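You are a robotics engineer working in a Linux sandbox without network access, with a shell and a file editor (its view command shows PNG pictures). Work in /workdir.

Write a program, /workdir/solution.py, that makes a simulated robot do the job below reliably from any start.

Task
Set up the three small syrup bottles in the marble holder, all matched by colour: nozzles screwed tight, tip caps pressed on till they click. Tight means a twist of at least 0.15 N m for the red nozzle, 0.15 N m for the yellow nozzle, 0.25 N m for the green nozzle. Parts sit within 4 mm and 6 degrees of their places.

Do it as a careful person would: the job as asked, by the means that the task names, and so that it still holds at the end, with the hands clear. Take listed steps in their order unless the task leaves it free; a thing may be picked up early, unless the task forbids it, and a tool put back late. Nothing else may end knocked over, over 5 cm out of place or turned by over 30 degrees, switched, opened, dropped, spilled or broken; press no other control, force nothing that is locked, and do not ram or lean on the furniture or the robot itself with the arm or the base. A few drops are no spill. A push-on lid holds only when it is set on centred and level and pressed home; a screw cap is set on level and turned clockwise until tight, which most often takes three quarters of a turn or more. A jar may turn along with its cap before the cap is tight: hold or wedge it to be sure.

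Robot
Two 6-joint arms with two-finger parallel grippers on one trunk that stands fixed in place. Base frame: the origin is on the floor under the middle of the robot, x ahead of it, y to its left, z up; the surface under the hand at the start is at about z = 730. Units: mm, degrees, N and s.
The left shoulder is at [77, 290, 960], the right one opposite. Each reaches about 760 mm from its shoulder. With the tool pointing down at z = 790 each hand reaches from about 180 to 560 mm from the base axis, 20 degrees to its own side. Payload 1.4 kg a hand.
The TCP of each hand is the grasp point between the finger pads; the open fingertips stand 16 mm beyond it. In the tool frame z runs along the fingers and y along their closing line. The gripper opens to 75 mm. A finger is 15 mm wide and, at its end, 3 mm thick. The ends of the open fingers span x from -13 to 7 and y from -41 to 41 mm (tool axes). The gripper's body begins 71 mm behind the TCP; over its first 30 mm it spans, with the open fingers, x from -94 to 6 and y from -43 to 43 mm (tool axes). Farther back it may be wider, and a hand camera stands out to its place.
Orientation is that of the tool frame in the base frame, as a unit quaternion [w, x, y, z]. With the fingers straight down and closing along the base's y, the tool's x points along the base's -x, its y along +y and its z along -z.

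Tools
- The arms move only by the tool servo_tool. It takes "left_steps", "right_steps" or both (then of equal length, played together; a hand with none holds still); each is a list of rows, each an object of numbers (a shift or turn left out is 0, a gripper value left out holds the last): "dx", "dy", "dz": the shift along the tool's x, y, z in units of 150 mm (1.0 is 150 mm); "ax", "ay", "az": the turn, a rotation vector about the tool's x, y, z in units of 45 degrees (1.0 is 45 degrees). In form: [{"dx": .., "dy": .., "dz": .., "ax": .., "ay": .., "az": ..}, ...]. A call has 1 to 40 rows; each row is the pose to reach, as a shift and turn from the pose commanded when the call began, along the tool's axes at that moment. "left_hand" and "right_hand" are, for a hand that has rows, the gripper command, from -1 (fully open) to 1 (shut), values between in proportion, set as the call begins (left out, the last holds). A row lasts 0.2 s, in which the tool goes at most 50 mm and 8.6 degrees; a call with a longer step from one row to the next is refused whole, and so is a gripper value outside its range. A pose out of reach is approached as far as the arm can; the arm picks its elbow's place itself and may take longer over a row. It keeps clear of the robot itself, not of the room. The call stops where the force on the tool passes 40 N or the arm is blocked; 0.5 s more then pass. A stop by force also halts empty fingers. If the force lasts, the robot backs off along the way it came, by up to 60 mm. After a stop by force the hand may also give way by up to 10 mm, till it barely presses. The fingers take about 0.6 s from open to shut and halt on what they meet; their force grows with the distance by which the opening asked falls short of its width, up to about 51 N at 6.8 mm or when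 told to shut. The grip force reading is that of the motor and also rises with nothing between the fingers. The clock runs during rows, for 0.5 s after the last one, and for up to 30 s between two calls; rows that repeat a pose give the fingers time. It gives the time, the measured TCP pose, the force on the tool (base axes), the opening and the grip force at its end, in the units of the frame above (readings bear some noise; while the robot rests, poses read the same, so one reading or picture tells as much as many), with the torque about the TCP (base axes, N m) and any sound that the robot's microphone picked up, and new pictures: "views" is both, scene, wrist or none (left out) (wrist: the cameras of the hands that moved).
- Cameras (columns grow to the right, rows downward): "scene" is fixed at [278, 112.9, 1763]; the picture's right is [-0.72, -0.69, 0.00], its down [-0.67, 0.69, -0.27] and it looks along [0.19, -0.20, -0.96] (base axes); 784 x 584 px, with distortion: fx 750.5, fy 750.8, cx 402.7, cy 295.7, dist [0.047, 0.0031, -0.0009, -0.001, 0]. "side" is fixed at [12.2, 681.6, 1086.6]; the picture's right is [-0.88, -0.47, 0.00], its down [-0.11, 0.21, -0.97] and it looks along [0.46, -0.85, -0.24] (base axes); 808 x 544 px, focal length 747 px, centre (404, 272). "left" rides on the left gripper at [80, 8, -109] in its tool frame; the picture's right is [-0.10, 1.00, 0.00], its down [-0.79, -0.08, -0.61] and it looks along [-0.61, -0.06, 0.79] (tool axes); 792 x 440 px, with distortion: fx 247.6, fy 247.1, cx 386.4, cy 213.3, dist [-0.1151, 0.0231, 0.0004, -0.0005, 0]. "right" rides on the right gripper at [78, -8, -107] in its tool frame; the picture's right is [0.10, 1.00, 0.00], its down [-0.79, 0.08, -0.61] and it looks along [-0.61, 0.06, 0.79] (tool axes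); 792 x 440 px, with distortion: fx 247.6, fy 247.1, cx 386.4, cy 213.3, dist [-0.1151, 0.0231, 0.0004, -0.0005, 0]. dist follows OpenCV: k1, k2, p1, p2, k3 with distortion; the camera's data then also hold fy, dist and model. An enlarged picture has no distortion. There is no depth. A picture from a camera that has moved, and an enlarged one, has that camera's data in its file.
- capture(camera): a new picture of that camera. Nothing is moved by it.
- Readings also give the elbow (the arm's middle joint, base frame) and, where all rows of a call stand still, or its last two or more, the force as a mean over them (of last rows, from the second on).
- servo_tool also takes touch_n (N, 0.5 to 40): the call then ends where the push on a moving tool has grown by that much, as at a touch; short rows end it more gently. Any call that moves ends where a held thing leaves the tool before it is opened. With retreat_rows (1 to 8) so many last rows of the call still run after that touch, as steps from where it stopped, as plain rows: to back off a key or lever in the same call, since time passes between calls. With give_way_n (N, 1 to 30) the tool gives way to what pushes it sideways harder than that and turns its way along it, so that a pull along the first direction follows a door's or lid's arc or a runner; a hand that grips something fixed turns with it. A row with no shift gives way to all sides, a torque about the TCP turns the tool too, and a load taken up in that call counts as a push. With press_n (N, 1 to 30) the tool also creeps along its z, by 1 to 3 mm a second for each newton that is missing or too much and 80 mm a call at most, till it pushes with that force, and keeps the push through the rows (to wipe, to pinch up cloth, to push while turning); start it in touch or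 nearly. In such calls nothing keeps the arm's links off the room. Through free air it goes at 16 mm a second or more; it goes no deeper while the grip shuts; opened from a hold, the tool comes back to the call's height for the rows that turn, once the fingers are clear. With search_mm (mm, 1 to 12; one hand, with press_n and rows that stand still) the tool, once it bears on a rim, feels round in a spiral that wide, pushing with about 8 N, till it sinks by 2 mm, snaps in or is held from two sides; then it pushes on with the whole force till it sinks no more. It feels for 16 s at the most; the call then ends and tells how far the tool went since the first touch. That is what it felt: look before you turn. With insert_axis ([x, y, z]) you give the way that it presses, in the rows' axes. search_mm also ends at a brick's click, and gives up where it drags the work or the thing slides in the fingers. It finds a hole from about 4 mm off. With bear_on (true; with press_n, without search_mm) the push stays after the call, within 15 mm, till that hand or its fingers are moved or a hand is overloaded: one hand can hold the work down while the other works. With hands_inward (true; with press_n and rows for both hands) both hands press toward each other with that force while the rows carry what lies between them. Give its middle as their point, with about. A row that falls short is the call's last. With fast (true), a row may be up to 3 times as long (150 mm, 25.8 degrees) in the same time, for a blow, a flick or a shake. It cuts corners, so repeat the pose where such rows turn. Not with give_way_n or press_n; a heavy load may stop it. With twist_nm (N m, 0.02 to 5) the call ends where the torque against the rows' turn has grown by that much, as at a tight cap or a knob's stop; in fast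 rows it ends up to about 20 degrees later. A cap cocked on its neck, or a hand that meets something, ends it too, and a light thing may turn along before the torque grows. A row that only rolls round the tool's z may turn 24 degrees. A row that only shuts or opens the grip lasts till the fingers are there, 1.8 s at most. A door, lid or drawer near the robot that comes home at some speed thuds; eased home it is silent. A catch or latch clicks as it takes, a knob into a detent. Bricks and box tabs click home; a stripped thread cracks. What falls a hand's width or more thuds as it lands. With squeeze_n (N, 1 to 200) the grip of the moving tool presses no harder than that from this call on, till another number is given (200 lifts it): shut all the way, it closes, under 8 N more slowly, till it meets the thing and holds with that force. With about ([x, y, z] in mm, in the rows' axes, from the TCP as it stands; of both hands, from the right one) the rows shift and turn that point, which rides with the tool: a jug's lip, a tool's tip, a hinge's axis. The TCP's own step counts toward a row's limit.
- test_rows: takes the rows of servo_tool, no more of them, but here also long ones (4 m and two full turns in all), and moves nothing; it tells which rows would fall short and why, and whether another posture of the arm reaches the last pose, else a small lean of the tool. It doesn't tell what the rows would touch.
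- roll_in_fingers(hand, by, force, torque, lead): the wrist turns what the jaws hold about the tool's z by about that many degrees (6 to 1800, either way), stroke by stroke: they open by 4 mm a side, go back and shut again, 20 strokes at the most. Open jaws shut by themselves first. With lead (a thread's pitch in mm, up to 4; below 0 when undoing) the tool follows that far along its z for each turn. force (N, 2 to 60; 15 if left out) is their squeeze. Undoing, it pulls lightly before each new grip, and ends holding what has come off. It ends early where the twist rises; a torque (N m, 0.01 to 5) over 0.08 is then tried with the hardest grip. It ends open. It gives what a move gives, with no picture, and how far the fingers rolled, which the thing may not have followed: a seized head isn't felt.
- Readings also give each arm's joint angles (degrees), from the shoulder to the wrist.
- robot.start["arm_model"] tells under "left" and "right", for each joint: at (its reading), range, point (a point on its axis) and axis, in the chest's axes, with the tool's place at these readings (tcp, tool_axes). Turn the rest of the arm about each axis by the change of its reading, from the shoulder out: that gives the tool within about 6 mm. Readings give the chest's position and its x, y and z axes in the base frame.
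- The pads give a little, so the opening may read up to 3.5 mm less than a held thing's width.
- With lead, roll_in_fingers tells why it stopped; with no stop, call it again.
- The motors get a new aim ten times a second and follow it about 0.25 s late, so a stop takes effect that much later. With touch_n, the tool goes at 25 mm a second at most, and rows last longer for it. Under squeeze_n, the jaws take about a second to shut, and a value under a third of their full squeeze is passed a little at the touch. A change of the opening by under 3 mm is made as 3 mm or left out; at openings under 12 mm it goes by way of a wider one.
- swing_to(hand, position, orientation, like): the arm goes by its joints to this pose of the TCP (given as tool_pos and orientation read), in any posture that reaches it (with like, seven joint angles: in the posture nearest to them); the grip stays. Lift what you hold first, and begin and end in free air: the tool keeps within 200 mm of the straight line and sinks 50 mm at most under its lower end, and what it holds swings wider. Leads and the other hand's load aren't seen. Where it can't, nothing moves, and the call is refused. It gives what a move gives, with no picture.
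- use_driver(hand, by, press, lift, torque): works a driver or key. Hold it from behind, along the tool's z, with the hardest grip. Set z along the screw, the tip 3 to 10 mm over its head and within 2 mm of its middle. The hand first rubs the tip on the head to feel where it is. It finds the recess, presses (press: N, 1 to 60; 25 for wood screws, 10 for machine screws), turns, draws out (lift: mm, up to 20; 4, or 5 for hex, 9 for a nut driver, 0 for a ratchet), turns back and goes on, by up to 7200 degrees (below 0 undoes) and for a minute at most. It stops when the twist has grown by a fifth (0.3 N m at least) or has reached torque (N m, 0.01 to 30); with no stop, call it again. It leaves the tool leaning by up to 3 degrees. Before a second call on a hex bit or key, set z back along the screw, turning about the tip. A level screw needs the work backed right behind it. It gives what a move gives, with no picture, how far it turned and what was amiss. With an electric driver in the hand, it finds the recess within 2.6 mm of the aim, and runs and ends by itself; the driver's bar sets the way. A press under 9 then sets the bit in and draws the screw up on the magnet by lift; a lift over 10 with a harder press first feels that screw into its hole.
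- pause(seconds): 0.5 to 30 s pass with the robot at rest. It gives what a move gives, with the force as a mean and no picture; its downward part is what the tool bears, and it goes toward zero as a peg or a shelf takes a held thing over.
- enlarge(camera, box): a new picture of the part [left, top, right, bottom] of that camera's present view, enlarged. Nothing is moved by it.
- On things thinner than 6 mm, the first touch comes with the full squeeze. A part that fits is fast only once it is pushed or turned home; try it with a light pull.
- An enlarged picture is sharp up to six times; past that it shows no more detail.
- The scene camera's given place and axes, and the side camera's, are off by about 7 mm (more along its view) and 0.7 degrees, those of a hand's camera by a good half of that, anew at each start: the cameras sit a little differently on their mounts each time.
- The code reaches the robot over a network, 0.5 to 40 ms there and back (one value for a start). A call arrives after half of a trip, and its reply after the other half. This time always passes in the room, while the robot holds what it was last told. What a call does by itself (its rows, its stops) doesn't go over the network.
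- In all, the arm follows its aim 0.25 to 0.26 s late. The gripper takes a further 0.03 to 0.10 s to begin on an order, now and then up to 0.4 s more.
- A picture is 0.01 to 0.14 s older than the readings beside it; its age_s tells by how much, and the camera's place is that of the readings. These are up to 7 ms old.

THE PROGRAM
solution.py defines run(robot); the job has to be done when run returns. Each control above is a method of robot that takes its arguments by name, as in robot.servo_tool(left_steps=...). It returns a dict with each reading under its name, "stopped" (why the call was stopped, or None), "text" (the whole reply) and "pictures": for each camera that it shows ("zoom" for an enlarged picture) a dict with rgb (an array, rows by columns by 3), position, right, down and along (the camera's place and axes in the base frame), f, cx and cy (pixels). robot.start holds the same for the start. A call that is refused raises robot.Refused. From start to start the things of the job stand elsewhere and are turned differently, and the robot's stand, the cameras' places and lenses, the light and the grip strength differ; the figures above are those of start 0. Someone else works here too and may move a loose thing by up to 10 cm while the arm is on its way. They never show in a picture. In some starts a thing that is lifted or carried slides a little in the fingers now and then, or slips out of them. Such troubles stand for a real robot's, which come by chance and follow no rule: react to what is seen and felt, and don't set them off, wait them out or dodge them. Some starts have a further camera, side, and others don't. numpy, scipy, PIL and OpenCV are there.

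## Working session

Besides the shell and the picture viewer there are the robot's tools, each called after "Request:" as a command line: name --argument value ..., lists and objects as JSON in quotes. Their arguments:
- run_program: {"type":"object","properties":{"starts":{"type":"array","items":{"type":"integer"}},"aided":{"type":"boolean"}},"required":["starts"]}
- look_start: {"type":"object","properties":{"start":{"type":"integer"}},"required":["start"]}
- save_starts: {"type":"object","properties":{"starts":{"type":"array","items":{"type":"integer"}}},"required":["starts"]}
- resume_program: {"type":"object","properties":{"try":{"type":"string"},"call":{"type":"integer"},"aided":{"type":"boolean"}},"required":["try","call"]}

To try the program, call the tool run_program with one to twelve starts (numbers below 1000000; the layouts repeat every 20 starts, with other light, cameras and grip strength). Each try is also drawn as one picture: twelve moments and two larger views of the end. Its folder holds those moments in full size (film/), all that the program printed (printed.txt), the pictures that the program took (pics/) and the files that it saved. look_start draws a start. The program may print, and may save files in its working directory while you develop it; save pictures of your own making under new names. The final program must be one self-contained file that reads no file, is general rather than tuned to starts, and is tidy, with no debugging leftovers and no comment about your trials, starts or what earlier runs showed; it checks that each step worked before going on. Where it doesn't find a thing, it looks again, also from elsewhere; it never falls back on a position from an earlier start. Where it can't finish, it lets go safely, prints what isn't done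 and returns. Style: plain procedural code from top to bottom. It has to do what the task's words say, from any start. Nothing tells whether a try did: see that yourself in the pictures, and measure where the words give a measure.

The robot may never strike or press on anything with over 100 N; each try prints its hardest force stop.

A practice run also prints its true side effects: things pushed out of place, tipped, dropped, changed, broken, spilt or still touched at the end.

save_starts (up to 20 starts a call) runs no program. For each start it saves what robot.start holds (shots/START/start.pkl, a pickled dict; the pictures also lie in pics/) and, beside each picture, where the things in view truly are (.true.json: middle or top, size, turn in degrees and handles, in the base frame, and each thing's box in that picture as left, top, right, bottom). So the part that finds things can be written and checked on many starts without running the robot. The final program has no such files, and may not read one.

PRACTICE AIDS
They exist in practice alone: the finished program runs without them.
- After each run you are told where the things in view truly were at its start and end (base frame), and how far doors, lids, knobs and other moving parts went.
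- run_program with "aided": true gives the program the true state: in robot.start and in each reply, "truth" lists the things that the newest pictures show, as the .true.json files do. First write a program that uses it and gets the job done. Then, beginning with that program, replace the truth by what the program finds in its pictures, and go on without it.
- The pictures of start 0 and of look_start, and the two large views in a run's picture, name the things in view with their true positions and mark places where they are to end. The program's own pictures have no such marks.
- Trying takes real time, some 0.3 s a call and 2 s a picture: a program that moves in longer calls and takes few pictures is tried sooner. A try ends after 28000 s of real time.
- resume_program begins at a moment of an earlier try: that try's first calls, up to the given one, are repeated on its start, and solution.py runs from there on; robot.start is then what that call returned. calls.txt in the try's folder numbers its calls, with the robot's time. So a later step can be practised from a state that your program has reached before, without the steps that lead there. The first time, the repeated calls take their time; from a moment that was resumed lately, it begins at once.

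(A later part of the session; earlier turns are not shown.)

```bash
cd /workdir && cat src/b_vis.py
```

```text
# ---------------------------------------------------------------- shapes

# Convex pieces of the round parts as (radius, height) profiles; a cap's hole is at its low end.
PROFILES = {
    "nozzle": [[(19.7, 0), (19.7, 14.2), (18.6, 15.3)], [(8.3, 15.3), (7.0, 25.6)],
               [(3.3, 25.6), (2.2, 38.6)]],
    "cap": [[(7.0, -10), (7.0, 9.4), (6.4, 10)]],
    "bottle": [[(23.5, 0), (23.5, 96), (16.0, 107)], [(16.0, 107), (16.0, 120)]],
}
# The same parts roughly, as cylinders (radius, bottom, top).
CYLINDERS = {"nozzle": [(19.7, 0, 15.3), (8.0, 15.3, 25.6), (3.3, 25.6, 38.6)], "cap": [(7, -10, 10)],
             "bottle": [(23.5, 0, 102), (16, 102, 120)]}
LABEL = [(23.65, 34.8), (23.65, 65.0)]
HOLDER_HALF, HOLDER_HEIGHT, HOLDER_RIM = (115.0, 38.0), 36.0, 34.0
NECK_TOP, NOZZLE_SEAT, NOZZLE_TIP, CAP_SEAT, WELL_FLOOR, PITCH = 120.0, 107.6, 38.6, 36.0, 8.0, 3.0
WELL_RADIUS, WELLS = 24.3, {"red": -74.0, "yellow": 0.0, "green": 74.0}
# Straight stretches of a finger's outline, as (x, distance out from the pad, z), and their outer side.
FINGER_LINES = [((7.5, 2.9, 10.4), (7.5, 6.3, -8.6), (0, 1, 0)), ((7.5, 9.55, -19.6), (7.5, 15.85, -34.6), (0, 1, 0)),
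                ((3.5, 0, 13.85), (-2.5, 0, 13.85), (0, 0, 1)), ((-6.7, 0, 11.1), (-15, 0, 1.9), (-1, 0, 1))]
# Convex pieces of a finger, as (x, thickness, z).
FINGER_PIECES = [[(7, 2.5, 15.5), (-5, 2.5, 15.5), (7, 7, -12), (-27, 7, -12)],
                 [(7, 7, -12), (-27, 7, -12), (7, 23, -48), (-60, 20, -38), (7, 25, -70),
                  (-60, 25, -70)],
                 [(-60, 20, -38), (-94, 23, -52), (-94, 23, -62), (-60, 25, -70)]]
ANGLES = np.arange(48) * np.pi / 24


def circle(radius, z, angles):
    """Points of a level circle, their tangents and their outward directions."""
    c, s = np.cos(angles), np.sin(angles)
    out = np.array([c, s, 0 * c]).T
    return radius * out + z * UP, np.array([-s, c, 0 * c]).T, out


def segment(a, b, outward, spacing):
    a, b = np.array(a, float), np.array(b, float)
    n = int(length(b - a) / spacing)
    return (a + (b - a) * (np.arange(n)[:, None] + 0.5) / max(n, 1),
            np.tile((b - a) / length(b - a), (n, 1)), np.tile(outward, (n, 1)))


def joined(parts):
    return [np.vstack(column) for column in zip(*parts)]


def revolved(profile):
    return np.vstack([circle(r, z, ANGLES[::2])[0] for r, z in profile])


def box(xs, ys, zs):
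    return np.array(list(product(xs, ys, zs)), float)


SOLIDS = {kind: [revolved(profile) for profile in PROFILES[kind]] for kind in PROFILES}
SYRUP = revolved([(23.5, 0), (23.5, 65.0)])
SOLIDS["holder"] = [box(*[(-half, half) for half in HOLDER_HALF], (0, HOLDER_HEIGHT))]


@cache
def finger_solids(gap):
    pieces = [np.array([(x, s * (gap / 2 + k * w), z) for x, w, z in piece for k in (0, 1)])
              for s in (-1, 1) for piece in FINGER_PIECES]
    return pieces + [box((-94, 7), (-45, 45), (-57, -90))]


def flat(points):
    """Points in a camera's frame, projected onto its plane at unit distance."""
    return points[..., :2] / np.maximum(points[..., 2:], 1.0)


def within(corners, xy, margin=0.0):
    hull = cv2.convexHull(np.float32(corners))[:, 0].astype(float)
    edge = np.roll(hull, -1, 0) - hull
    normal = np.c_[edge[:, 1], -edge[:, 0]] / (np.hypot(*edge.T)[:, None] + 1e-12)
    return (xy @ normal.T - (hull * normal).sum(1)).max(-1) < margin


def is_hidden(pieces, xy, margin):
    hidden = np.zeros(len(xy), bool)
    for piece in pieces if len(xy) else ():
        corners = flat(piece)
        if (corners.min(0) - margin < xy.max(0)).all() and (corners.max(0) + margin > xy.min(0)).all():
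            hidden |= within(corners, xy, margin)
    return hidden


def silhouette(profile, eye, band=False):
    """The outline of a round piece seen from eye; of a band, that of its outer face."""
    distance, heading = np.hypot(eye[0], eye[1]), np.arctan2(eye[1], eye[0])
    corners = np.array([(0, profile[0][1])] + profile + [(0, profile[-1][1])], float)
    run = np.diff(corners, axis=0)
    normal = np.c_[run[:, 1], -run[:, 0]] / np.hypot(*run.T)[:, None]
    facing = (normal[:, :1] * (distance * np.cos(ANGLES) - corners[:-1, :1])
              + normal[:, 1:] * (eye[2] - corners[:-1, 1:]) > 0)
    parts = []
    for k in range(1, len(corners) - 1):
        keep = facing[1] if band else facing[k - 1] != facing[k]
        keep = keep & (np.arange(len(ANGLES)) % max(1, int(10 / corners[k, 0])) == 0)
        points, tangents, out = circle(*corners[k], ANGLES[keep] + heading)
        mean = normal[k - 1] + normal[k]
        parts.append((points, tangents, UP * mean[1] + out * mean[0] * (not band)))
    for k in range(1, len(corners) - 2):
        cosine = (corners[k, 0] - normal[k, 1] * (eye[2] - corners[k, 1]) / normal[k, 0]) / distance
        for sign in (-1, 1) if abs(cosine) < 1 else ():
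            out = turn(UP * (heading + sign * np.arccos(cosine))) @ EX
            ends = [r * out + z * UP for r, z in corners[k:k + 2]]
            parts.append(segment(*ends, normal[k, 0] * out + normal[k, 1] * UP, 2.0))
    return joined(parts)


def rims_between_fingers(cap, eye):
    """What a hand's camera sees of a cap in its fingers: the rim of its top, and the near rim of its mouth."""
    (radius, mouth), (_, top), _ = PROFILES["cap"][0]
    angles = np.arange(96) * np.pi / 48
    points, tangents, out = joined([circle(radius - 0.12, top, angles), circle(radius, mouth, angles)])
    keep = (abs(points @ cap.at[1, :3]) < 5.2) & ((points[:, 2] > 0) | (out @ eye > 0))
    return points[keep], tangents[keep], out[keep]


def contour(thing, seen_as):
    """Points, tangents and outward directions of the edges that a thing shows to a camera."""
    eye = inverse(seen_as)[:3, 3]
    if thing.kind == "fingers":
        half = EY * thing.look.gap / 2
        return joined([segment((a + half) * m, (b + half) * m, out * m, 1.0) for a, b, out in FINGER_LINES
                       for m in np.array([[1, 1, 1], [1, -1, 1]])])
    if thing.kind == "holder":
        x, y = HOLDER_HALF
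        parts = [segment((8 - x, s * y, HOLDER_RIM), (x - 8, s * y, HOLDER_RIM), s * EY, 8) for s in (-1, 1)]
        parts += [segment((s * x, 8 - y, HOLDER_RIM), (s * x, y - 8, HOLDER_RIM), s * EX, 6) for s in (-1, 1)]
        points, tangents, out = circle(WELL_RADIUS, HOLDER_RIM, ANGLES[::2])
        return joined(parts + [(points + EX * at, tangents, -out) for at in WELLS.values()])
    if thing.kind == "bottle":
        return silhouette(LABEL, eye, band=True)
    if thing.kind == "cap" and thing.hand:
        return rims_between_fingers(thing, eye)
    parts = []
    for k, profile in enumerate(PROFILES[thing.kind]):
        part = silhouette(profile, eye)
        others = [apply(seen_as, solid) for j, solid in enumerate(SOLIDS[thing.kind]) if j != k]
        keep = ~is_hidden(others, flat(apply(seen_as, part[0])), 0.8 / length(eye))
        parts.append([column[keep] for column in part])
    return joined(parts)


# ---------------------------------------------------------------- pictures

HUES = {"red": (1, 0), "green": (-1, 0), "yellow": (0, -1)}
EDGE_INSET = 0.2
# How far a part may be from where it is thought to be, along and about the axes of its pose's frame.
STANDING_SD = np.array([40, 40, 0.3, 0.002, 0.002, 1e-4])
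LYING_SD = np.array([40, 40, 0.3, 0.002, 0.002, 1.0])
HELD_SD = np.array([3.0, 0.6, 3.0, 0.005, 0.1, 0.005])
MOUNTED_SD = np.array([40, 40, 1.0, 0.002, 0.002, 1e-4])
FIXED_SD = np.full(6, 1e-4)
HAND_SD = np.r_[np.full(3, 0.7), np.full(3, 0.12 * DEG)]


def given_pose(picture):
    u, _, v = np.linalg.svd(np.array([picture["right"], picture["down"], picture["along"]]).T)
    return pose(u @ v, picture["position"])


def make_look(hand, picture):
    """A picture of a hand's camera, in colours relative to the table's wood, and where it was taken."""
    look = Record(hand=hand, gap=gap_of(hand), slack=np.zeros(6),
                  q=solve_arm(hand, given_pose(picture) @ inverse(world.mount[hand])),
                  f=np.array([picture["f"], picture.get("fy", picture["f"])]),
                  centre=np.array([picture["cx"], picture["cy"]]) - 0.5,
                  distortion=picture.get("dist", np.zeros(5)),
                  rgb=cv2.GaussianBlur(picture["rgb"].astype(np.float32), (0, 0), 0.7))
    place_camera(look)
    if hand not in world.wood:
        pixels, inside = locate(look, box(np.arange(330, 600, 6), np.arange(-220, 220, 6), [TABLE]))
        world.wood[hand] = np.median(sample(look.rgb, pixels[inside]), 0)
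    look.rgb /= world.wood[hand]
    return look


def place_camera(look):
    look.tool = nudged(true_tool(look.hand, look.q), look.slack)
    look.eye = look.tool @ true_mount(look.hand)
    look.view = inverse(look.eye)
    return look.eye


def to_pixels(look, xy):
    k1, k2, p1, p2, k3 = look.distortion
    x, y = xy[..., 0], xy[..., 1]
    r2 = x * x + y * y
    gain = 1 + r2 * (k1 + r2 * (k2 + r2 * k3))
    return look.centre + look.f * np.stack([x * gain + 2 * p1 * x * y + p2 * (r2 + 2 * x * x),
                                            y * gain + p1 * (r2 + 2 * y * y) + 2 * p2 * x * y], -1)


def in_frame(look, pixels):
    return ((pixels > 0) & (pixels < np.array(look.rgb.shape[1::-1]) - 1)).all(-1)


def locate(look, points):
    """The pixels of points in the base frame, and which of them lie in the picture."""
    seen = apply(look.view, points)
    pixels = to_pixels(look, flat(seen))
    return pixels, in_frame(look, pixels) & (seen[..., 2] > 20)


def rays_through(look, pixels):
    xy = (pixels - look.centre) / look.f
    for _ in range(10):
        xy = xy + (pixels - to_pixels(look, xy)) / look.f
    return np.c_[xy, np.ones(len(xy))]


def ground_points(eye, rays, height):
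    """Where a camera's rays come down to a height above the table."""
    rays = rays @ eye[:3, :3].T
    return eye[:2, 3] + rays[:, :2] * (TABLE + height - eye[2, 3]) / np.minimum(rays[:, 2:], -1e-3)


def sample(image, pixels):
    grid = np.clip(pixels, -1e4, 1e4).astype(np.float32)
    if grid.size == 0:
        return np.zeros(grid.shape[:-1] + image.shape[2:], np.float32)
    if grid.ndim == 2:
        return sample(image, grid[None])[0]
    return cv2.remap(image, grid, None, cv2.INTER_LINEAR, borderMode=cv2.BORDER_REPLICATE)


def chroma(rgb):
    """How much redder and how much bluer than the table's wood, whatever the brightness."""
    logs = np.log(rgb + 0.07)
    return np.stack([logs[..., 0] - logs[..., 1], logs[..., 2] - logs[..., 1]], -1)


def is_coloured(rgb, colour):
    red, blue = np.moveaxis(chroma(rgb), -1, 0)
    if colour == "red":
        return (red > 0.25) & (blue > -0.3)
    if colour == "green":
        return (red < -0.36) & (blue < -0.35 * red)
    return (blue < -0.24) & (abs(red) < 0.12 - 0.3 * blue)


def is_wood(rgb):
    red, blue = np.moveaxis(chroma(rgb), -1, 0)
    return (abs(red) < 0.13) & (abs(blue + 0.6 * red) < 0.13) & (rgb[..., 1] > 0.4)


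def likeness(rgb, thing):
    """A measure that falls where a line across a thing's edge leaves the thing."""
    if thing.kind == "fingers":
        return -0.5 * np.log(rgb[..., :2].mean(-1) + 0.07)
    if thing.kind == "holder":
        return np.log(rgb[..., 2] + 0.07)
    strength = np.tanh(chroma(rgb) @ HUES[thing.colour] / 1.2)
    return strength - (thing.kind == "bottle") * 0.3 * np.log(rgb.mean(-1) + 0.07) * (strength > 0.15)


def is_lying(at):
    return abs(at[2, 2]) < 0.95


def new_thing(kind, colour, at, hand=None, sd=None):
    """A part; its pose is in the base frame, or relative to the hand or to the part that bears it."""
    if sd is None:
        sd = LYING_SD if kind == "holder" or is_lying(at) else STANDING_SD if at[2, 3] < TABLE + 50 else MOUNTED_SD
    return Record(kind=kind, colour=colour, at=at, hand=hand, bearer=None, sd=sd, fit=0.0, shown=0)


def name_of(thing):
    return thing.kind if thing.colour is None else f"{thing.colour} {thing.kind}"


def root_of(thing):
    return thing if thing.bearer is None else root_of(thing.bearer)


def stack_of(thing):
    """A part and all the parts that are fixed to it."""
    return [thing] + [other for other in world.things.values() if other.bearer is thing]


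def place_of(thing, looks=()):
    """A thing's pose in the base frame."""
    if thing.bearer is not None:
        return place_of(thing.bearer, looks) @ thing.at
    if thing.hand is None:
        return thing.at
    own = [look.tool for look in looks if look.hand == thing.hand]
    return (own[0] if own else tool(thing.hand)) @ thing.at


def distance_to(thing, points):
    """How far points in the base frame lie outside a thing."""
    local = apply(inverse(place_of(thing)), points)
    if thing.kind == "holder":
        excess = [abs(local - UP * HOLDER_HEIGHT / 2) - (*HOLDER_HALF, HOLDER_HEIGHT / 2)]
    else:
        radius = np.hypot(local[..., 0], local[..., 1])
        excess = [np.stack([radius - r, abs(local[..., 2] - (low + high) / 2) - (high - low) / 2], -1)
                  for r, low, high in CYLINDERS[thing.kind]]
    return np.min([np.linalg.norm(np.maximum(e, 0), axis=-1) + np.minimum(e.max(-1), 0) for e in excess], 0)


def blockers(look, thing, looks=()):
    """The corners, in a camera's frame, of the pieces that may hide a thing from it."""
    if thing.kind == "fingers" or thing.kind == "cap" and thing.hand:
        return []
    T = place_of(thing, looks)
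    bodies = [(look.tool, finger_solids(round(look.gap)))]
    mate = other_hand(look.hand)
    if length((tool(mate) - T)[:3, 3]) < 150:
        bodies.append((tool(mate), finger_solids(round(gap_of(mate)))))
    for other in world.things.values():
        at = place_of(other, looks)
        nearer = length((at - look.eye)[:3, 3]) < length((T - look.eye)[:3, 3])
        if other.bearer is not None and name_of(other.bearer) == name_of(thing):
            at, nearer = T @ other.at, other.kind == "cap"
        if name_of(other) != name_of(thing) and (nearer or thing.kind == "holder"):
            bodies.append((at, SOLIDS[other.kind]))
    pieces = [apply(look.view @ at, solid) for at, solids in bodies for solid in solids]
    return [piece for piece in pieces if piece[:, 2].min() > 5]


def find_edges(look, thing, seen_as, reach, pieces):
    """Looks for a thing's edges up to reach (mm) to either side of where they are expected."""
    points, tangents, outward = contour(thing, seen_as)
    R, f = seen_as[:3, :3], look.f[0]
    seen = apply(seen_as, points)
    xy = flat(seen)
    along = flat(seen + 0.01 * tangents @ R.T) - xy
    normal = np.c_[along[:, 1], -along[:, 0]] / (np.hypot(*along.T)[:, None] + 1e-15)
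    normal *= np.sign(((flat(seen + 0.01 * outward @ R.T) - xy) * normal).sum(1))[:, None]
    scale = f / max(length(seen_as[:3, 3]), 60)
    span = max(reach * scale, 2.5)
    step = max(0.6, span / 14)
    width = max(2, round(max(2.0, 0.45 * scale) / step))
    half = int(span / step) + width + 1
    offsets = np.arange(-half, half + 1) * step / f
    pixels = to_pixels(look, xy[:, None] + offsets[:, None] * normal[:, None])
< truncated lines 341-352 >
...[best][:, None] + np.arange(-width - 1, width + 2)]
    contrast = across[:, :1] - across[:, -1:]
    share = ((across - across[:, -1:]) * contrast).sum(2) / ((contrast ** 2).sum(2) + 1e-9)
    edge = offsets[spots[best]] + ((np.clip(share, 0, 1).sum(1) - width - 1.5) * step + EDGE_INSET) / f
    return Record(points=points[found], normal=normal[found], shown=len(xy), scale=scale,
                  level=((xy * normal).sum(1) + edge)[found])


def adjust(looks, things, reaches, loose=(), hands=()):
    """Fits the things' poses, the places of the loose looks and the hands' calibrations to edges.

    Each thing's fit becomes the share of its edges in view that lie where they should.
    """
    starts = [thing.at for thing in things]
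    priors = [CALIBRATION_SD] * len(hands) + [HAND_SD] * len(loose) + [thing.sd for thing in things]
    sd, cuts = np.concatenate(priors), np.cumsum([len(prior) for prior in priors])[:-1]
    x = np.concatenate([world.calibration[hand] for hand in hands] + [look.slack for look in loose]
                       + [np.zeros(6)] * len(things))

    def poses(values):
        parts = np.split(values.copy(), cuts)
        world.calibration.update(zip(hands, parts))
        for look, slack in zip(loose, parts[len(hands):]):
            look.slack = slack
            place_camera(look)
        for thing, start, step in zip(things, starts, parts[-len(things):]):
            thing.at = nudged(start, step)
        return np.array([look.eye for look in looks] + [place_of(thing, looks) for thing in things])

    back = np.linalg.inv(poses(x))
    moves = np.array([(poses(x + step) @ back - np.eye(4)) / step.sum() for step in np.diag(sd * 1e-5)])
    slopes = moves[:, :, (0, 1, 2, 2, 0, 1), (3, 3, 3, 1, 2, 0)].transpose(1, 2, 0)
    for reach in reaches:
        bodies, pairs = poses(x), []
        for (i, look), (j, thing) in product(enumerate(looks), enumerate(things, len(looks))):
            if thing.kind != "fingers" or thing.look is look:
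                pairs.append((i, j, find_edges(look, thing, look.view @ bodies[j], reach,
                                               blockers(look, thing, looks))))
        for _ in range(3):
            bodies = poses(x)
            weight, pull = np.diag(sd ** -2), -x / sd ** 2
            for i, j, edges in pairs:
                points, look = apply(bodies[j], edges.points), looks[i]
                seen = apply(look.view, points)
                edges.miss = ((flat(seen) * edges.normal).sum(1) - edges.level) * look.f[0]
                slope = np.c_[edges.normal, -(edges.normal * flat(seen)).sum(1)] / seen[:, 2:]
                slope = look.f[0] * slope @ look.view[:3, :3]
                jacobian, chain = np.c_[slope, np.cross(points, slope)], slopes[j] - slopes[i]
                spread = max(0.35, reach * edges.scale / 6)
                trust = 0.3 * min(1, edges.scale) / (spread ** 2 + edges.miss ** 2)
                weight += chain.T @ (jacobian.T * trust @ jacobian) @ chain
                pull -= chain.T @ (jacobian.T @ (trust * edges.miss))
            x = x + np.linalg.solve(weight, pull)
    poses(x)
    for j, thing in enumerate(things, len(looks)):
        own = [edges for _, k, edges in pairs if k == j]
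        hits = sum((abs(edges.miss) < 0.55 + 0.25 * edges.scale).sum() for edges in own)
        thing.shown = sum(edges.shown for edges in own)
        thing.fit = hits / max(thing.shown, 20)


# ---------------------------------------------------------------- finding the parts

# The height of a part's patch of colour, and the least and the greatest area of it.
PATCHES = {"bottle": (42, 250, 9000), "nozzle": (9, 600, 3200), "cap": (7, 70, 750)}
CELL = 5.0
CHART_X, CHART_Y = np.arange(120, 900, CELL), np.arange(-650, 650, CELL)
CHART_SPOTS = box(CHART_X, CHART_Y, [TABLE]).reshape(len(CHART_X), -1, 3)


def colour_patches(look, colour, wood_share=0.15):
    """The rays round each patch of a colour that has at least this share of wood about it."""
    mask = cv2.morphologyEx(np.uint8(is_coloured(look.rgb, colour)), cv2.MORPH_CLOSE, np.ones((3, 3)))
    patches = []
    for outline in cv2.findContours(mask, cv2.RETR_EXTERNAL, cv2.CHAIN_APPROX_NONE)[0]:
        out = outline[:, 0] - outline[:, 0].mean(0)
        around = outline[:, 0] + out * (0.2 + 3 / (np.hypot(*out.T)[:, None] + 1e-6))
        if len(outline) >= 10 and is_wood(sample(look.rgb, around)).mean() >= wood_share:
            patches.append(rays_through(look, cv2.convexHull(outline)[:, 0]))
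    return patches


def likely_places(look, patches, kind, base=0.0):
    """The middles of the patches that have about the size of a part and lie on the bench."""
    height, least, most = PATCHES[kind]
    moments = [cv2.moments(np.float32(ground_points(look.eye, rays, base + height))) for rays in patches]
    places = [np.array([m["m10"], m["m01"]]) / m["m00"] for m in moments if least < m["m00"] < most]
    return [p for p in places if 130 < p[0] < 830 and abs(p[1]) < 580]


def agree_roughly(looks):
    """Finds calibrations under which the patches of colour fall together on the table."""
    spots = []
    for (i, look), (c, colour) in product(enumerate(looks), enumerate(COLOURS)):
        patches = colour_patches(look, colour, 0.55)
        for k, kind in enumerate(("cap", "nozzle")):
            for x, y in likely_places(look, patches, kind):
                spots.append((i, 2 * c + k, *apply(look.view, (x, y, TABLE + 8))))
    spots = np.array(spots).reshape(-1, 5)
    origin, sort = spots[:, 0], spots[:, 1]

    def gaps(hands, x):
        """The offsets between like spots of different looks; x is in standard deviations."""
        world.calibration.update(zip(hands, x.reshape(len(hands), -1) * CALIBRATION_SD))
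        own = [i for i, look in enumerate(looks) if look.hand in hands]
        points = np.vstack([ground_points(place_camera(looks[i]), spots[origin == i, 2:], 8) for i in own])
        a, b = origin[np.isin(origin, own)], sort[np.isin(origin, own)]
        first, second = np.nonzero((a[:, None] < a) & (b[:, None] == b))
        return points[first] - points[second]

    def closeness(offsets, spread):
        return np.exp(-(offsets ** 2).sum(1) / (2 * spread ** 2))

    def refine(hands, x, spreads):
        for spread in spreads:
            offsets = gaps(hands, x)
            slope = np.stack([(gaps(hands, x + step) - offsets).ravel() * 1e3 for step in np.eye(len(x)) * 1e-3])
            for _ in range(4):
                trust = slope * np.repeat(closeness(offsets, spread), 2) / spread ** 2
                step = np.linalg.solve(trust @ slope.T + np.eye(len(x)), -trust @ offsets.ravel() - x)
                x, offsets = x + step, offsets + (step @ slope).reshape(-1, 2)
        return closeness(gaps(hands, x), 6).sum() - 0.2 * x @ x, x

    trials = np.zeros((9 ** 3, len(CALIBRATION_SD)))
    trials[:, 3:6] = box(*[np.linspace(-2.6, 2.6, 9)] * 3)
    found = []
    for hand in HANDS:
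        best = sorted(trials, key=lambda x: 0.3 * x @ x - closeness(gaps([hand], x), 18).sum())[:5]
        found.append(max((refine([hand], x, (20, 12, 7)) for x in best), key=lambda result: result[0])[1])
    refine(HANDS, np.concatenate(found), (30, 18, 10, 6, 4))


def cover(look, thing):
    """How much of a thing's outline is filled with its colour, less the colour around it."""
    seen_as = look.view @ place_of(thing, [look])
    body = apply(seen_as, SYRUP if thing.kind == "bottle" else SOLIDS[thing.kind][0])
    if body[:, 2].min() < 25:
        return None
    corners, rim = flat(body), 3 / length(seen_as[:3, 3])
    xy = np.stack(np.meshgrid(*np.linspace(corners.min(0) - 3 * rim, corners.max(0) + 3 * rim, 20).T), -1)
    xy = xy.reshape(-1, 2)
    pixels = to_pixels(look, xy)
    shown = in_frame(look, pixels) & (np.hypot(*xy.T) < 1.9) & ~is_hidden(blockers(look, thing, [look]), xy, 0.02)
    inside, around = within(corners, xy), ~within(corners, xy, rim)
    if (shown & inside).sum() < 0.6 * inside.sum() or not (shown & around).any():
        return None
    coloured = is_coloured(sample(look.rgb, pixels), thing.colour)
    return coloured[shown & inside].mean() - 2 * coloured[shown & around].mean()


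def mean_cover(looks, thing):
    covers = [c for c in (cover(look, thing) for look in looks) if c is not None]
    return sum(max(c, 0) for c in covers) / (len(covers) + 0.3)


def resting_poses(kind, x, y, base):
    if kind != "cap":
        return [shift(x, y, TABLE + base)]
    return [shift(x, y, TABLE + 10)] + [shift(x, y, TABLE + 7) @ spin(UP * heading) @ spin(EY * np.pi / 2)
                                        for heading in ANGLES[:24:4]]


def detect(looks, kind, colour, base=0.0):
    """The part of this kind and colour, standing this high, that best explains the pictures, or None."""
    places = []
    for look in looks:
        patches = colour_patches(look, colour, 0 if base else 0.15)
        below = likely_places(look, patches, "bottle") if base > NOZZLE_SEAT - 5 else []
        for p in likely_places(look, patches, kind, base) + below:
            if all(length(p - known) > 5 for known in places):
                places.append(p)
    guesses = [[new_thing(kind, colour, at) for at in resting_poses(kind, *p, base)] for p in places]
    best, best_score = None, 0.25
    for options in sorted(guesses, key=lambda options: -mean_cover(looks, options[0]))[:3]:
        for thing in options[:1] + sorted(options[1:], key=lambda option: -mean_cover(looks, option))[:2]:
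            adjust(looks, [thing], (4, 2, 1.5) if kind == "cap" else (8, 4, 2, 1.5))
            score = thing.fit * np.sqrt(mean_cover(looks, thing))
            if score > best_score:
                best, best_score = thing, score
        if best_score > 0.6:
            break
    return best


def detect_holder(looks):
    """The holder is the best match of a pale bar with three darker wells, seen from above."""
    cell = 4.0
    grid = np.stack(np.meshgrid(np.arange(200, 850, cell), np.arange(-400, 450, cell),
                                [TABLE + HOLDER_RIM], indexing="ij"), -1)[:, :, 0]
    total, count = np.zeros(grid.shape[:2]), np.full(grid.shape[:2], 0.01)
    for look in looks:
        pixels, inside = locate(look, grid)
        pale = np.log(sample(look.rgb, pixels)[..., 2] + 0.07)
        total, count = total + np.clip(pale, -0.1, 0.6) * inside, count + inside
    paleness, best = np.float32(total / count), (0, None)
    offsets = np.stack(np.meshgrid(*[np.arange(-34, 35) * cell] * 2, indexing="ij"), -1)
    for heading in np.arange(0, 180, 4) * DEG:
        local = offsets @ turn(UP * heading)[:2, :2]
        beyond = (abs(local) - HOLDER_HALF).max(-1)
        wells = np.min([np.hypot(local[..., 0] - x, local[..., 1]) for x in WELLS.values()], 0) < WELL_RADIUS
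        top, around = (beyond < 0) & ~wells, (beyond > 2) & (beyond < 16)
        pattern = top / top.sum() - 0.5 * wells / wells.sum() - 0.5 * around / around.sum()
        match = cv2.filter2D(paleness, -1, np.float32(pattern))
        x, y, _ = grid[np.unravel_index(match.argmax(), match.shape)]
        if match.max() > best[0]:
            best = match.max(), pose(turn(UP * heading), (x, y, TABLE))
    if best[1] is None:
        return None
    holder = new_thing("holder", None, best[1])
    adjust(looks, [holder], (8, 4, 2, 2))
    return holder if holder.fit > 0.25 else None


def label_evidence(looks, holder):
    """Above zero where the holder's colour labels are on the side that its pose puts them."""
    evidence = 0.0
    for look, sign, (colour, x) in product(looks, (1, -1), WELLS.items()):
        eye = apply(inverse(holder.at), look.eye[:3, 3])
        spots = box(sign * (x + np.arange(-22, 23, 4)), [-sign * HOLDER_HALF[1]], (11, 15, 19, 23))
        slant = -sign * (eye[1] - spots[0, 1]) / length(eye - spots.mean(0))
        points = apply(holder.at, spots)
        pixels, shown = locate(look, points)
        shown &= ~is_hidden(blockers(look, holder, looks), flat(apply(look.view, points)), 0.02)
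        if slant > 0.12 and shown.any():
            coloured = is_coloured(sample(look.rgb, pixels[shown]), colour)
            evidence += sign * slant * shown.mean() * (coloured.mean() - 0.2)
    return evidence


def hole_evidence(looks, cap):
    """Above zero where a cap's hole is at the end that its pose puts it."""
    evidence, T = 0.0, place_of(cap, looks)
    for look, sign in product(looks, (1, -1)):
        eye = apply(inverse(T), look.eye[:3, 3])
        slant = (-sign * eye[2] - 10) / length(eye)
        points = apply(T, np.vstack([circle(r, -10 * sign, ANGLES[::4])[0] for r in (1.8, 5.5)]))
        pixels, shown = locate(look, points)
        shown &= ~is_hidden(blockers(look, cap, looks), flat(apply(look.view, points)), 0.0)
        hole_size = 8 * slant * look.f[0] / length(eye)
        if slant > 0.15 and hole_size > 2 and shown[:12].sum() > 5 and shown[12:].sum() > 3:
            light = np.log(sample(look.rgb, pixels).max(1) + 0.05)
            darker = np.median(light[12:][shown[12:]]) - np.median(light[:12][shown[:12]])
            evidence += sign * min(hole_size / 8, 2) ** 2 * np.clip(darker / 0.12 - 1, -1, 1)
    return evidence


def make_sense_of(sights, finger_looks):
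    """Calibrates both arms from the pictures, and finds all the parts in them."""
    world.things = {}
    agree_roughly(sights)
    fingers = [new_thing("fingers", None, np.eye(4), look.hand, FIXED_SD) for look in finger_looks]
    for thing, look in zip(fingers, finger_looks):
        thing.look = look
    for wanted, reaches in ((PARTS[:4], (8, 5, 3, 2, 1.5)), (PARTS, (3, 1.5)), (PARTS, (1.5,))):
        for kind, colour in wanted:
            if (kind, colour) not in world.things or world.things[kind, colour].fit < 0.6:
                thing = detect_holder(sights) if kind == "holder" else detect(sights, kind, colour)
                if thing:
                    world.things[kind, colour] = thing
        adjust(sights + finger_looks, list(world.things.values()) + fingers, reaches,
               sights + finger_looks, HANDS)


def chart_table(sights):
    """Guesses the height of all that is no part of the job from where the table isn't bare."""
    bare = np.zeros(CHART_SPOTS.shape[:2], bool)
    for look in sights:
        mat = (chroma(look.rgb)[..., 0] < -0.18) & (look.rgb[..., 1] > 0.6)
        pixels, inside = locate(look, CHART_SPOTS)
        bare |= inside & (sample(cv2.erode(np.float32(is_wood(look.rgb) | mat), np.ones((3, 3))), pixels) > 0.9)
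    bare = cv2.medianBlur(np.uint8(bare), 5) > 0
    for thing in world.things.values():
        bare |= distance_to(thing, CHART_SPOTS) < 22
    taken = ~bare & ((np.cumsum(bare, 0) > 0) | (CHART_X[:, None] > 340))
    inset = CELL * cv2.distanceTransform(np.uint8(taken), cv2.DIST_L2, 3)
    world.bare, world.chart = bare, np.minimum(3 * inset + 30 * taken, np.where(CHART_X < 540, 110, 330)[:, None])
```

```bash
cd /workdir && cat src/d_plan.py src/e_grip.py
```

```text
# ---------------------------------------------------------------- planning

TRAVEL_HEIGHT = 126.0
PARK = DEG * np.array([-30, 5, 102, 70, 90, -30])
SURVEY = DEG * np.array([[-5, 15, 103, 47, 73, -42], [51, 11, 119, 37, 122, -96], [52, 18, 91, 61, 94, 44],
                         [50, 28, 80, 73, 111, 70], [1, 13, 120, 58, 59, 70]])


@cache
def hand_balls(hand, gap):
    """Balls (x, y, z, radius) that make up a gripper with its camera; on the fingers they are points."""
    balls = []
    for z in (15, 9, 2, -6, -15, -25, -36, -50):
        far = np.interp(z, (-50, -38, -12, 15), (-94, -60, -27, -5))
        thickness = np.interp(z, (-48, -12, 15), (25, 7, 3))
        balls += [(x, s * (gap / 2 + out), z, 0) for x in np.linspace(7, far, int((7 - far) / 14) + 2)
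                  for s in (-1, 1) for out in (0, thickness)]
    balls += [(x, s * max(gap / 2 + 10, 30), -70, 16) for x in (-80, -56, -32, -8) for s in (-1, 0, 1)]
    balls += [(-44, 0, z, 33) for z in (-105, -135, -165)] + [(x, 0, -122, 8) for x in (0, 20, 40, 60)]
    return np.array(balls + [(-80, 0, -98, 16), (*CAMERA_BALL - 8 * SIDE[hand] * EY, 18)], float)


def arm_balls(hand, q, gap, load=()):
    """Balls in the base frame that make up an arm, and the parts (kind, pose in the hand) in it."""
    c = world.calibration[hand]
    T, (elbow, pitch, wrist, motor) = links(hand, q + joint_errors(hand, q, c))
    own = hand_balls(hand, round(gap))
    arm = np.vstack([np.linspace(elbow, pitch, 7), (wrist + pitch) / 2, np.linspace(wrist, motor, 3)])
    points = [apply(T, own[:, :3]), arm] + [apply(T @ at, np.vstack(SOLIDS[kind])[::2]) for kind, at in load]
    points = apply(foot_error(hand, c), np.vstack(points))
    return points, np.r_[own[:, 3], np.full(len(arm), 41), np.zeros(len(points) - len(own) - len(arm))]


def load_of(hand):
    back = inverse(tool(hand))
    return [(thing.kind, back @ place_of(thing)) for thing in world.things.values() if root_of(thing).hand == hand]


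def resting_things(but=()):
    return [thing for thing in world.things.values()
            if root_of(thing).hand is None and all(thing is not spared for spared in but)]


def clearances(points, radii, things):
    """The least distance from balls to each of these things."""
    return np.array([(distance_to(thing, points) - radii).min() for thing in things] + [99])


def cells(points):
    return tuple(np.clip(np.rint((points[..., k] - axis[0]) / CELL).astype(int), 0, len(axis) - 1)
                 for k, axis in enumerate((CHART_X, CHART_Y)))


def intrusion(points, radii):
    """How deep balls reach into what is charted, or into the robot's trunk."""
    heights = world.chart[cells(points)]
    x, _, z = points.T
    trunk = np.maximum(np.minimum(160 - x, 855 - z), np.minimum(115 - x, 1040 - z)) + radii
    return max(((TABLE + heights - points[:, 2] + radii) * (heights > 0)).max() / 3, trunk.max(), 0)


def arm_distance(one, other):
    """The least distance between two sets of balls."""
    squares = (one[0] ** 2).sum(1)[:, None] + (other[0] ** 2).sum(1) - 2 * one[0] @ other[0].T
    return (np.sqrt(np.maximum(squares, 0)) - one[1][:, None] - other[1]).min()


def crowding(rooms):
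    """A cost for small clearances; infinite for a collision."""
    return np.inf if min(rooms) < 1.5 else 0.15 * (np.maximum(14 - np.array(rooms), 0) ** 2).sum()


def reach_cost(hand, T):
    """A cost for a pose's nearness to the limits of the joints; infinite beyond them."""
    room = leeway(hand, joints_for(hand, T))
    return np.inf if room < 2 else 0.15 * max(12 - room, 0) ** 2


def pose_cost(hand, T, gap, but=()):
    """How bad it would be to have a hand at T, amid all things but these."""
    cost = reach_cost(hand, T)
    if cost == np.inf:
        return cost
    points, radii = arm_balls(hand, joints_for(hand, T), gap)
    above_table = (points[:, 2] - radii)[radii > 0].min() - TABLE
    return cost + crowding([*clearances(points, radii, resting_things(but)), above_table]) + intrusion(points, radii)


def between(start, end, most):
    """Values from start to end, in steps no longer than most."""
    n = int(np.ceil(max(np.max(abs(end - start) / most), 1)))
    return [start + (end - start) * k / n for k in range(1, n + 1)]


def best_way(hand, ways, room):
    """Of ways (cost, joint angles along it), a cheap one that keeps about this much room."""
    gap, load, things, mate = gap_of(hand), load_of(hand), resting_things(), other_hand(hand)
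    mate_balls = arm_balls(mate, joints(mate), gap_of(mate), load_of(mate))

    def lacks(q):
        points, radii = arm_balls(hand, q, gap, load)
        return np.maximum([*(room - clearances(points, radii, things)), intrusion(points, radii),
                           room + 12 - arm_distance((points, radii), mate_balls),
                           10 * (1 - leeway(hand, q))], 0)

    best_cost, best = np.inf, None
    for trial, (cost, path) in enumerate(ways):
        if trial == 0:
            allowed = np.maximum(lacks(joints(hand)), lacks(path[-1]))
        if cost < best_cost:
            along = np.array([lacks(q) for q in path])
            excess = np.maximum(along - allowed - 1.5, 0).max(0).sum()
            cost += 12 * excess + along.sum() / 20
            if cost < best_cost and excess < 0.6 * room:
                best_cost, best = cost, path
        if best_cost < 20 + trial:
            break
    if best is None:
        raise Trouble(f"no free way for the {hand} hand")
    return [true_tool(hand, q) for q in best]


def high_ways(hand, goal):
    """Ways to the pose goal that go up, across at a height that clears a bottle, and down."""
    gap, load, random = gap_of(hand), load_of(hand), np.random.default_rng(world.setbacks)

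    def too_low(q):
        points, radii = arm_balls(hand, q, gap, load)
        return max(TABLE + TRAVEL_HEIGHT - (points[:, 2] - radii).min(), 0)

    def raised(q, extra):
        T = true_tool(hand, q)
        higher = [joints_for(hand, shift(0, 0, rise) @ T) for rise in np.arange(12, too_low(q) + extra + 12, 12)]
        return [q] + [step for step in higher if leeway(hand, step) > 1]

    for trial in range(60):
        up, down = (raised(q, (0, 30, 65)[trial % 3]) for q in (joints(hand), joints_for(hand, goal)))
        via = (up[-1] + down[-1]) / 2
        if trial >= 3:
            T = nudged(true_tool(hand, via), random.normal(0, 1, 6) * (70, 70, 40, 0.1, 0.2, 0.4))
            via = np.clip(joints_for(hand, T), LIMITS[:, 0] + 10 * DEG, LIMITS[:, 1] - 10 * DEG)
        across = between(up[-1], via, 3.5 * DEG) + between(via, down[-1], 3.5 * DEG)
        yield max(map(too_low, across)) + (len(up + across + down)) / 4, up[1:] + across + down[-2::-1]


def swing_angle(hand, start, goal):
    """How far a hand has to turn about the upright from one pose to another, the way its wrist allows."""
    R = goal[:3, :3] @ start[:3, :3].T
    angle, roll = np.arctan2(R[1, 0], R[0, 0]), SIDE[hand] * (joints_for(hand, start) - joints_for(hand, goal))[5]
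    return angle + 2 * np.pi * np.round((roll - angle) / (2 * np.pi))


def is_level_move(start, goal):
    return start[2, :3] @ goal[2, :3] > np.cos(15 * DEG)


def relief(room):
    """For each cell of the chart, the height that keeps this much room above all that rests there."""
    heights = world.chart.astype(float)
    for thing in resting_things():
        for solid in SOLIDS[thing.kind]:
            corners = apply(place_of(thing), solid)
            near = within(corners[:, :2], CHART_SPOTS[..., :2], room)
            heights = np.maximum(heights, near * (corners[:, 2].max() + room - TABLE))
    return TABLE + heights


def level_ways(hand, goal):
    """Ways to the pose goal on which the load stays level and as low as it can, the low ones first."""
    start, ground, random = tool(hand), relief(11), np.random.default_rng(world.setbacks)
    points, radii = arm_balls(hand, joints(hand), gap_of(hand), load_of(hand))
    points = (points - start[:3, 3] - radii[:, None] * UP)[radii < 40]
    first, last = np.r_[start[:3, 3], 0], np.r_[goal[:3, 3], swing_angle(hand, start, goal)]
    tracks = []
    for spread in np.linspace(0, 1, 150):
        corners = np.linspace(first, last, 4)
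        corners[1:3] += random.normal(0, spread, (2, 4)) * (80, 80, 0, 0.7)
        track = np.array([step for a, b in zip(corners, corners[1:]) for step in between(a, b, (14, 14, 999, 5 * DEG))])
        swept = np.array([points @ turn(UP * step[3]).T + step[:3] * (1, 1, 0) for step in track])
        needed = np.pad((ground[cells(swept)] - swept[..., 2]).max(1), 1, "edge")
        track[:, 2] = np.max([needed[:-2], needed[1:-1], needed[2:]], 0, initial=min(first[2], last[2]))
        tracks.append((track[:, 2].max() / 3 + track[:, 2].mean() / 2 + len(track) / 4, track))
    tracks.sort(key=lambda option: option[0])
    for cost, track in tracks:
        corners = [first, np.r_[first[:2], track[0, 2], 0], *track, last]
        steps = [step for a, b in zip(corners, corners[1:]) for step in between(a, b, (15, 15, 15, 6 * DEG))]
        poses = [pose(turn(UP * step[3]) @ start[:3, :3], step[:3]) for step in steps]
        yield cost - tracks[0][0], [joints_for(hand, T) for T in poses + [goal]]


def travel(hand, goal):
    """Takes a hand to a pose, clear of all that is known; a load that stays level is carried low."""
    if load_of(hand) and is_level_move(tool(hand), goal):
        way = best_way(hand, level_ways(hand, goal), 14)
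    else:
        way = best_way(hand, high_ways(hand, goal), 20)
    if follow(hand, way):
        raise Trouble(f"the {hand} hand was stopped on its way: {world.now['stopped']}")


def park(hand):
    travel(hand, true_tool(hand, PARK))


# ---------------------------------------------------------------- choosing grips and places

PINCH = np.array([1.0, 0.0, 8.5])
FINGER_CORNERS = np.array([(7.5, 0, 13.85), (-5, 0, 13.85), (-16, 0, 1)])
HEADINGS = np.arange(0, 360, 7.5) * DEG
TILTS = np.arange(-30, 55, 5) * DEG
GRIP_HEIGHT = {"bottle": 80.0, "nozzle": 8.0, "cap": 0.0}
WIDTH = {"bottle": 47.0, "nozzle": 39.4, "cap": 14.0}
OPENING = {"bottle": 75, "nozzle": 62, "cap": 38}
STAND_OFF = 50.0
BETWEEN_ARMS = np.array([375.0, 0.0, TABLE])


def pointing(heading, tilt):
    """The tool leaning from straight down, its fingers toward the heading and closing level."""
    return spin(UP * heading) @ spin(EY * (np.pi - tilt))


def heading_of(T):
    return np.arctan2(-T[0, 1], T[1, 1])


def swung(T, point, angle):
    """T turned about the upright through a point."""
    return shift(*point) @ spin(UP * angle) @ shift(*-np.asarray(point)) @ T


def backed_off(T):
    return T @ shift(0, 0, -STAND_OFF)


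@contextmanager
def supposing(thing, at):
    """Lets a plan be weighed as if a part were somewhere else."""
    really, thing.at = thing.at, at
    try:
        yield
    finally:
        thing.at = really


def pinch(kind, at, heading, tilt):
    """The tool pose that pinches a part, with the fingertips just above the part's lowest point."""
    T = shift(*apply(at, UP * GRIP_HEIGHT[kind])) @ pointing(heading, tilt) @ shift(*-PINCH)
    lowest = apply(at, SOLIDS[kind][0])[:, 2].min()
    return shift(0, 0, max(lowest + 1.8 - apply(T, FINGER_CORNERS)[:, 2].min(), 0)) @ T


def placing(T, at, point, up=UP):
    """The pose nearest to T that has a part, held at this place, at a point with its own direction up on top."""
    R = turn_onto((T @ at)[:3, :3] @ up, UP) @ T[:3, :3]
    return pose(R, point - R @ at[:3, 3])


def swing_cost(hand, start, goal):
    """A cost for carrying a part level from one pose to another; infinite if the arm can't."""
    if not is_level_move(start, goal):
        return 0
    step = np.r_[(goal - start)[:3, 3], 0, 0, swing_angle(hand, start, goal)]
    on_the_way = [shift(0, 0, 30) @ nudged(start, step * share) for share in (0.25, 0.5, 0.75)]
    return abs(step[5]) / (40 * DEG) + max(reach_cost(hand, T) for T in on_the_way) / 2


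def best_place(hand, start, thing, held, point, up):
    """The cost and the pose of the best heading for a hand, now at start, to have a held thing at a point."""
    T, best_cost, best = placing(start, held, point, up), np.inf, None
    for option in [swung(T, point, angle) for angle in HEADINGS]:
        cost = reach_cost(hand, shift(0, 0, 42) @ option) / 2 + reach_cost(hand, option @ shift(0, 0, -25)) / 2
        if cost < best_cost:
            cost += swing_cost(hand, start, option)
        if cost < best_cost:
            cost += pose_cost(hand, option, WIDTH[thing.kind] + 8, stack_of(thing))
        if cost < best_cost:
            best_cost, best = cost, option
    return best_cost, best


def best_grip(thing, point, upright=True, hands=HANDS, tilts=TILTS):
    """The best grip for bringing a part to a point, upright or as it lies; None if there is none."""
    best, heading_sets = Record(cost=np.inf), [HEADINGS]
    best_tilt = 35 * DEG * (upright and is_lying(thing.at))
    if is_lying(thing.at):
        heading_sets = [[np.arctan2(thing.at[1, 2], thing.at[0, 2]) + quarter * np.pi / 2]
                        for quarter in ((0, 2) if upright else (0, 2, 1, 3))]

    def cost_of(hand, T):
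        failures = sum(length(step_between(T, bad) * np.repeat((1, 80), 3)) < 25 for bad in world.bad_grips)
        cost = 15 * failures + reach_cost(hand, backed_off(T)) / 2
        return cost if cost == np.inf else cost + pose_cost(hand, T, OPENING[thing.kind], stack_of(thing))

    for tilt, hand, headings in product(sorted(tilts, key=lambda tilt: abs(tilt - best_tilt)), hands, heading_sets):
        cost = abs(tilt - best_tilt) / (6 * DEG) + length(thing.at[:2, 3] - foot(hand)[:2]) / 60
        if cost < best.cost:
            options = [pinch(thing.kind, thing.at, heading, tilt) for heading in headings]
            costs = [cost_of(hand, T) for T in options]
            cost, T = cost + min(costs), options[np.argmin(costs)]
        if cost < best.cost:
            held = inverse(T) @ thing.at
            more, end = best_place(hand, T, thing, held, point, UP if upright else thing.at[2, :3])
            if cost + more < best.cost:
                best = Record(cost=cost + more, hand=hand, pose=T, tilt=tilt, result=end @ held)
    return best if best.cost < np.inf else None


def free_spots(but):
    """Spots in front of the robot where a part could stand, each with a cost for what is near it."""
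    spots = box(np.arange(260, 500, 20), np.arange(-240, 241, 20), [TABLE])
    rooms = np.min([distance_to(thing, spots + 5 * UP) for thing in resting_things(but)], 0)
    bare = world.bare[cells(spots[:, None] + np.vstack([circle(r, 0, ANGLES[::4])[0] for r in (15, 35)]))].all(1)
    return [(max(105 - room, 0) / 4, spot) for room, spot in zip(rooms[bare], spots[bare]) if room > 42]


def screwing_arc(hand, spot, but, mate_balls=None):
    """The longest run of headings, clockwise, over which a hand can turn the nozzle of a bottle here."""
    seat, runs = shift(*spot + UP * NOZZLE_SEAT), [[]]
    for heading in np.arctan2(*(spot - foot(hand))[1::-1]) + np.arange(130, -131, -10) * DEG:
        T = pinch("nozzle", seat, heading, 0)
        free = reach_cost(hand, T) < 6 and reach_cost(hand, shift(0, 0, 25) @ T) < np.inf
        if free:
            points, radii = arm_balls(hand, joints_for(hand, T), 54)
            free = intrusion(points, radii) < 5 and clearances(points, radii, resting_things(but)).min() > 8
        if free and mate_balls:
            free = arm_distance((points[radii > 0], radii[radii > 0]), mate_balls) > 14
        runs = runs[:-1] + [runs[-1] + [heading]] if free else runs + [[]]
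    return max(runs, key=len)


def steadying_pose(spot, heading, tilt):
    """The tool pose that holds a bottle from the side, low enough to leave its neck free."""
    T = shift(*spot) @ pointing(heading, tilt)
    return shift(0, 0, TABLE + 9 - apply(T, (-96, 0, -54))[2]) @ T


def best_hold(spot, but):
    """The best way for one hand to hold a bottle at a spot while the other turns its nozzle, or None."""
    holds = []
    for hand, heading, tilt in product(HANDS, HEADINGS, DEG * np.array([-68, -71, -74, -77, -80])):
        T = steadying_pose(spot, heading, tilt)
        cost = pose_cost(hand, T, 75, but)
        if cost < np.inf:
            cost += pose_cost(hand, T @ shift(0, 0, -40), 75, but) / 2
            holds.append(Record(cost=cost, hand=hand, pose=T))
    best = Record(cost=np.inf)
    for hold in sorted(holds, key=lambda hold: hold.cost)[:6]:
        if hold.cost < best.cost:
            balls = arm_balls(hold.hand, joints_for(hold.hand, hold.pose), WIDTH["bottle"])
            hold.arc = screwing_arc(other_hand(hold.hand), spot, but, balls)
            hold.cost += np.inf if len(hold.arc) < 5 else 3 * max(10 - len(hold.arc), 0)
            best = min(best, hold, key=lambda option: option.cost)
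    return best if best.cost < np.inf else None


def best_work_spot(thing, loose_parts):
    """Where a bottle, or a nozzle with it, should stand for both hands to work on it; None if there's no room."""
    but, here, options = stack_of(thing), np.r_[thing.at[:2, 3], TABLE], []
    for cost, spot in [(-6, here)] + free_spots(but):
        cost += sum(max(125 - length((part.at[:3, 3] - spot)[:2]), 0) for part in loose_parts) / 2
        options.append((cost + length(spot - BETWEEN_ARMS) / 10, spot))
    best_cost, best, tried = np.inf, None, []
    for cost, spot in sorted(options, key=lambda option: option[0]):
        if cost + 16 < best_cost and len(tried) < 30 and all(length(spot - other) > 25 for other in tried):
            tried.append(spot)
            hold = best_hold(spot, but)
            point = np.r_[spot[:2], thing.at[2, 3]]
            if hold and cost + hold.cost < best_cost and (spot is here or best_grip(thing, point)):
                best_cost, best = cost + hold.cost, spot
    return best
```

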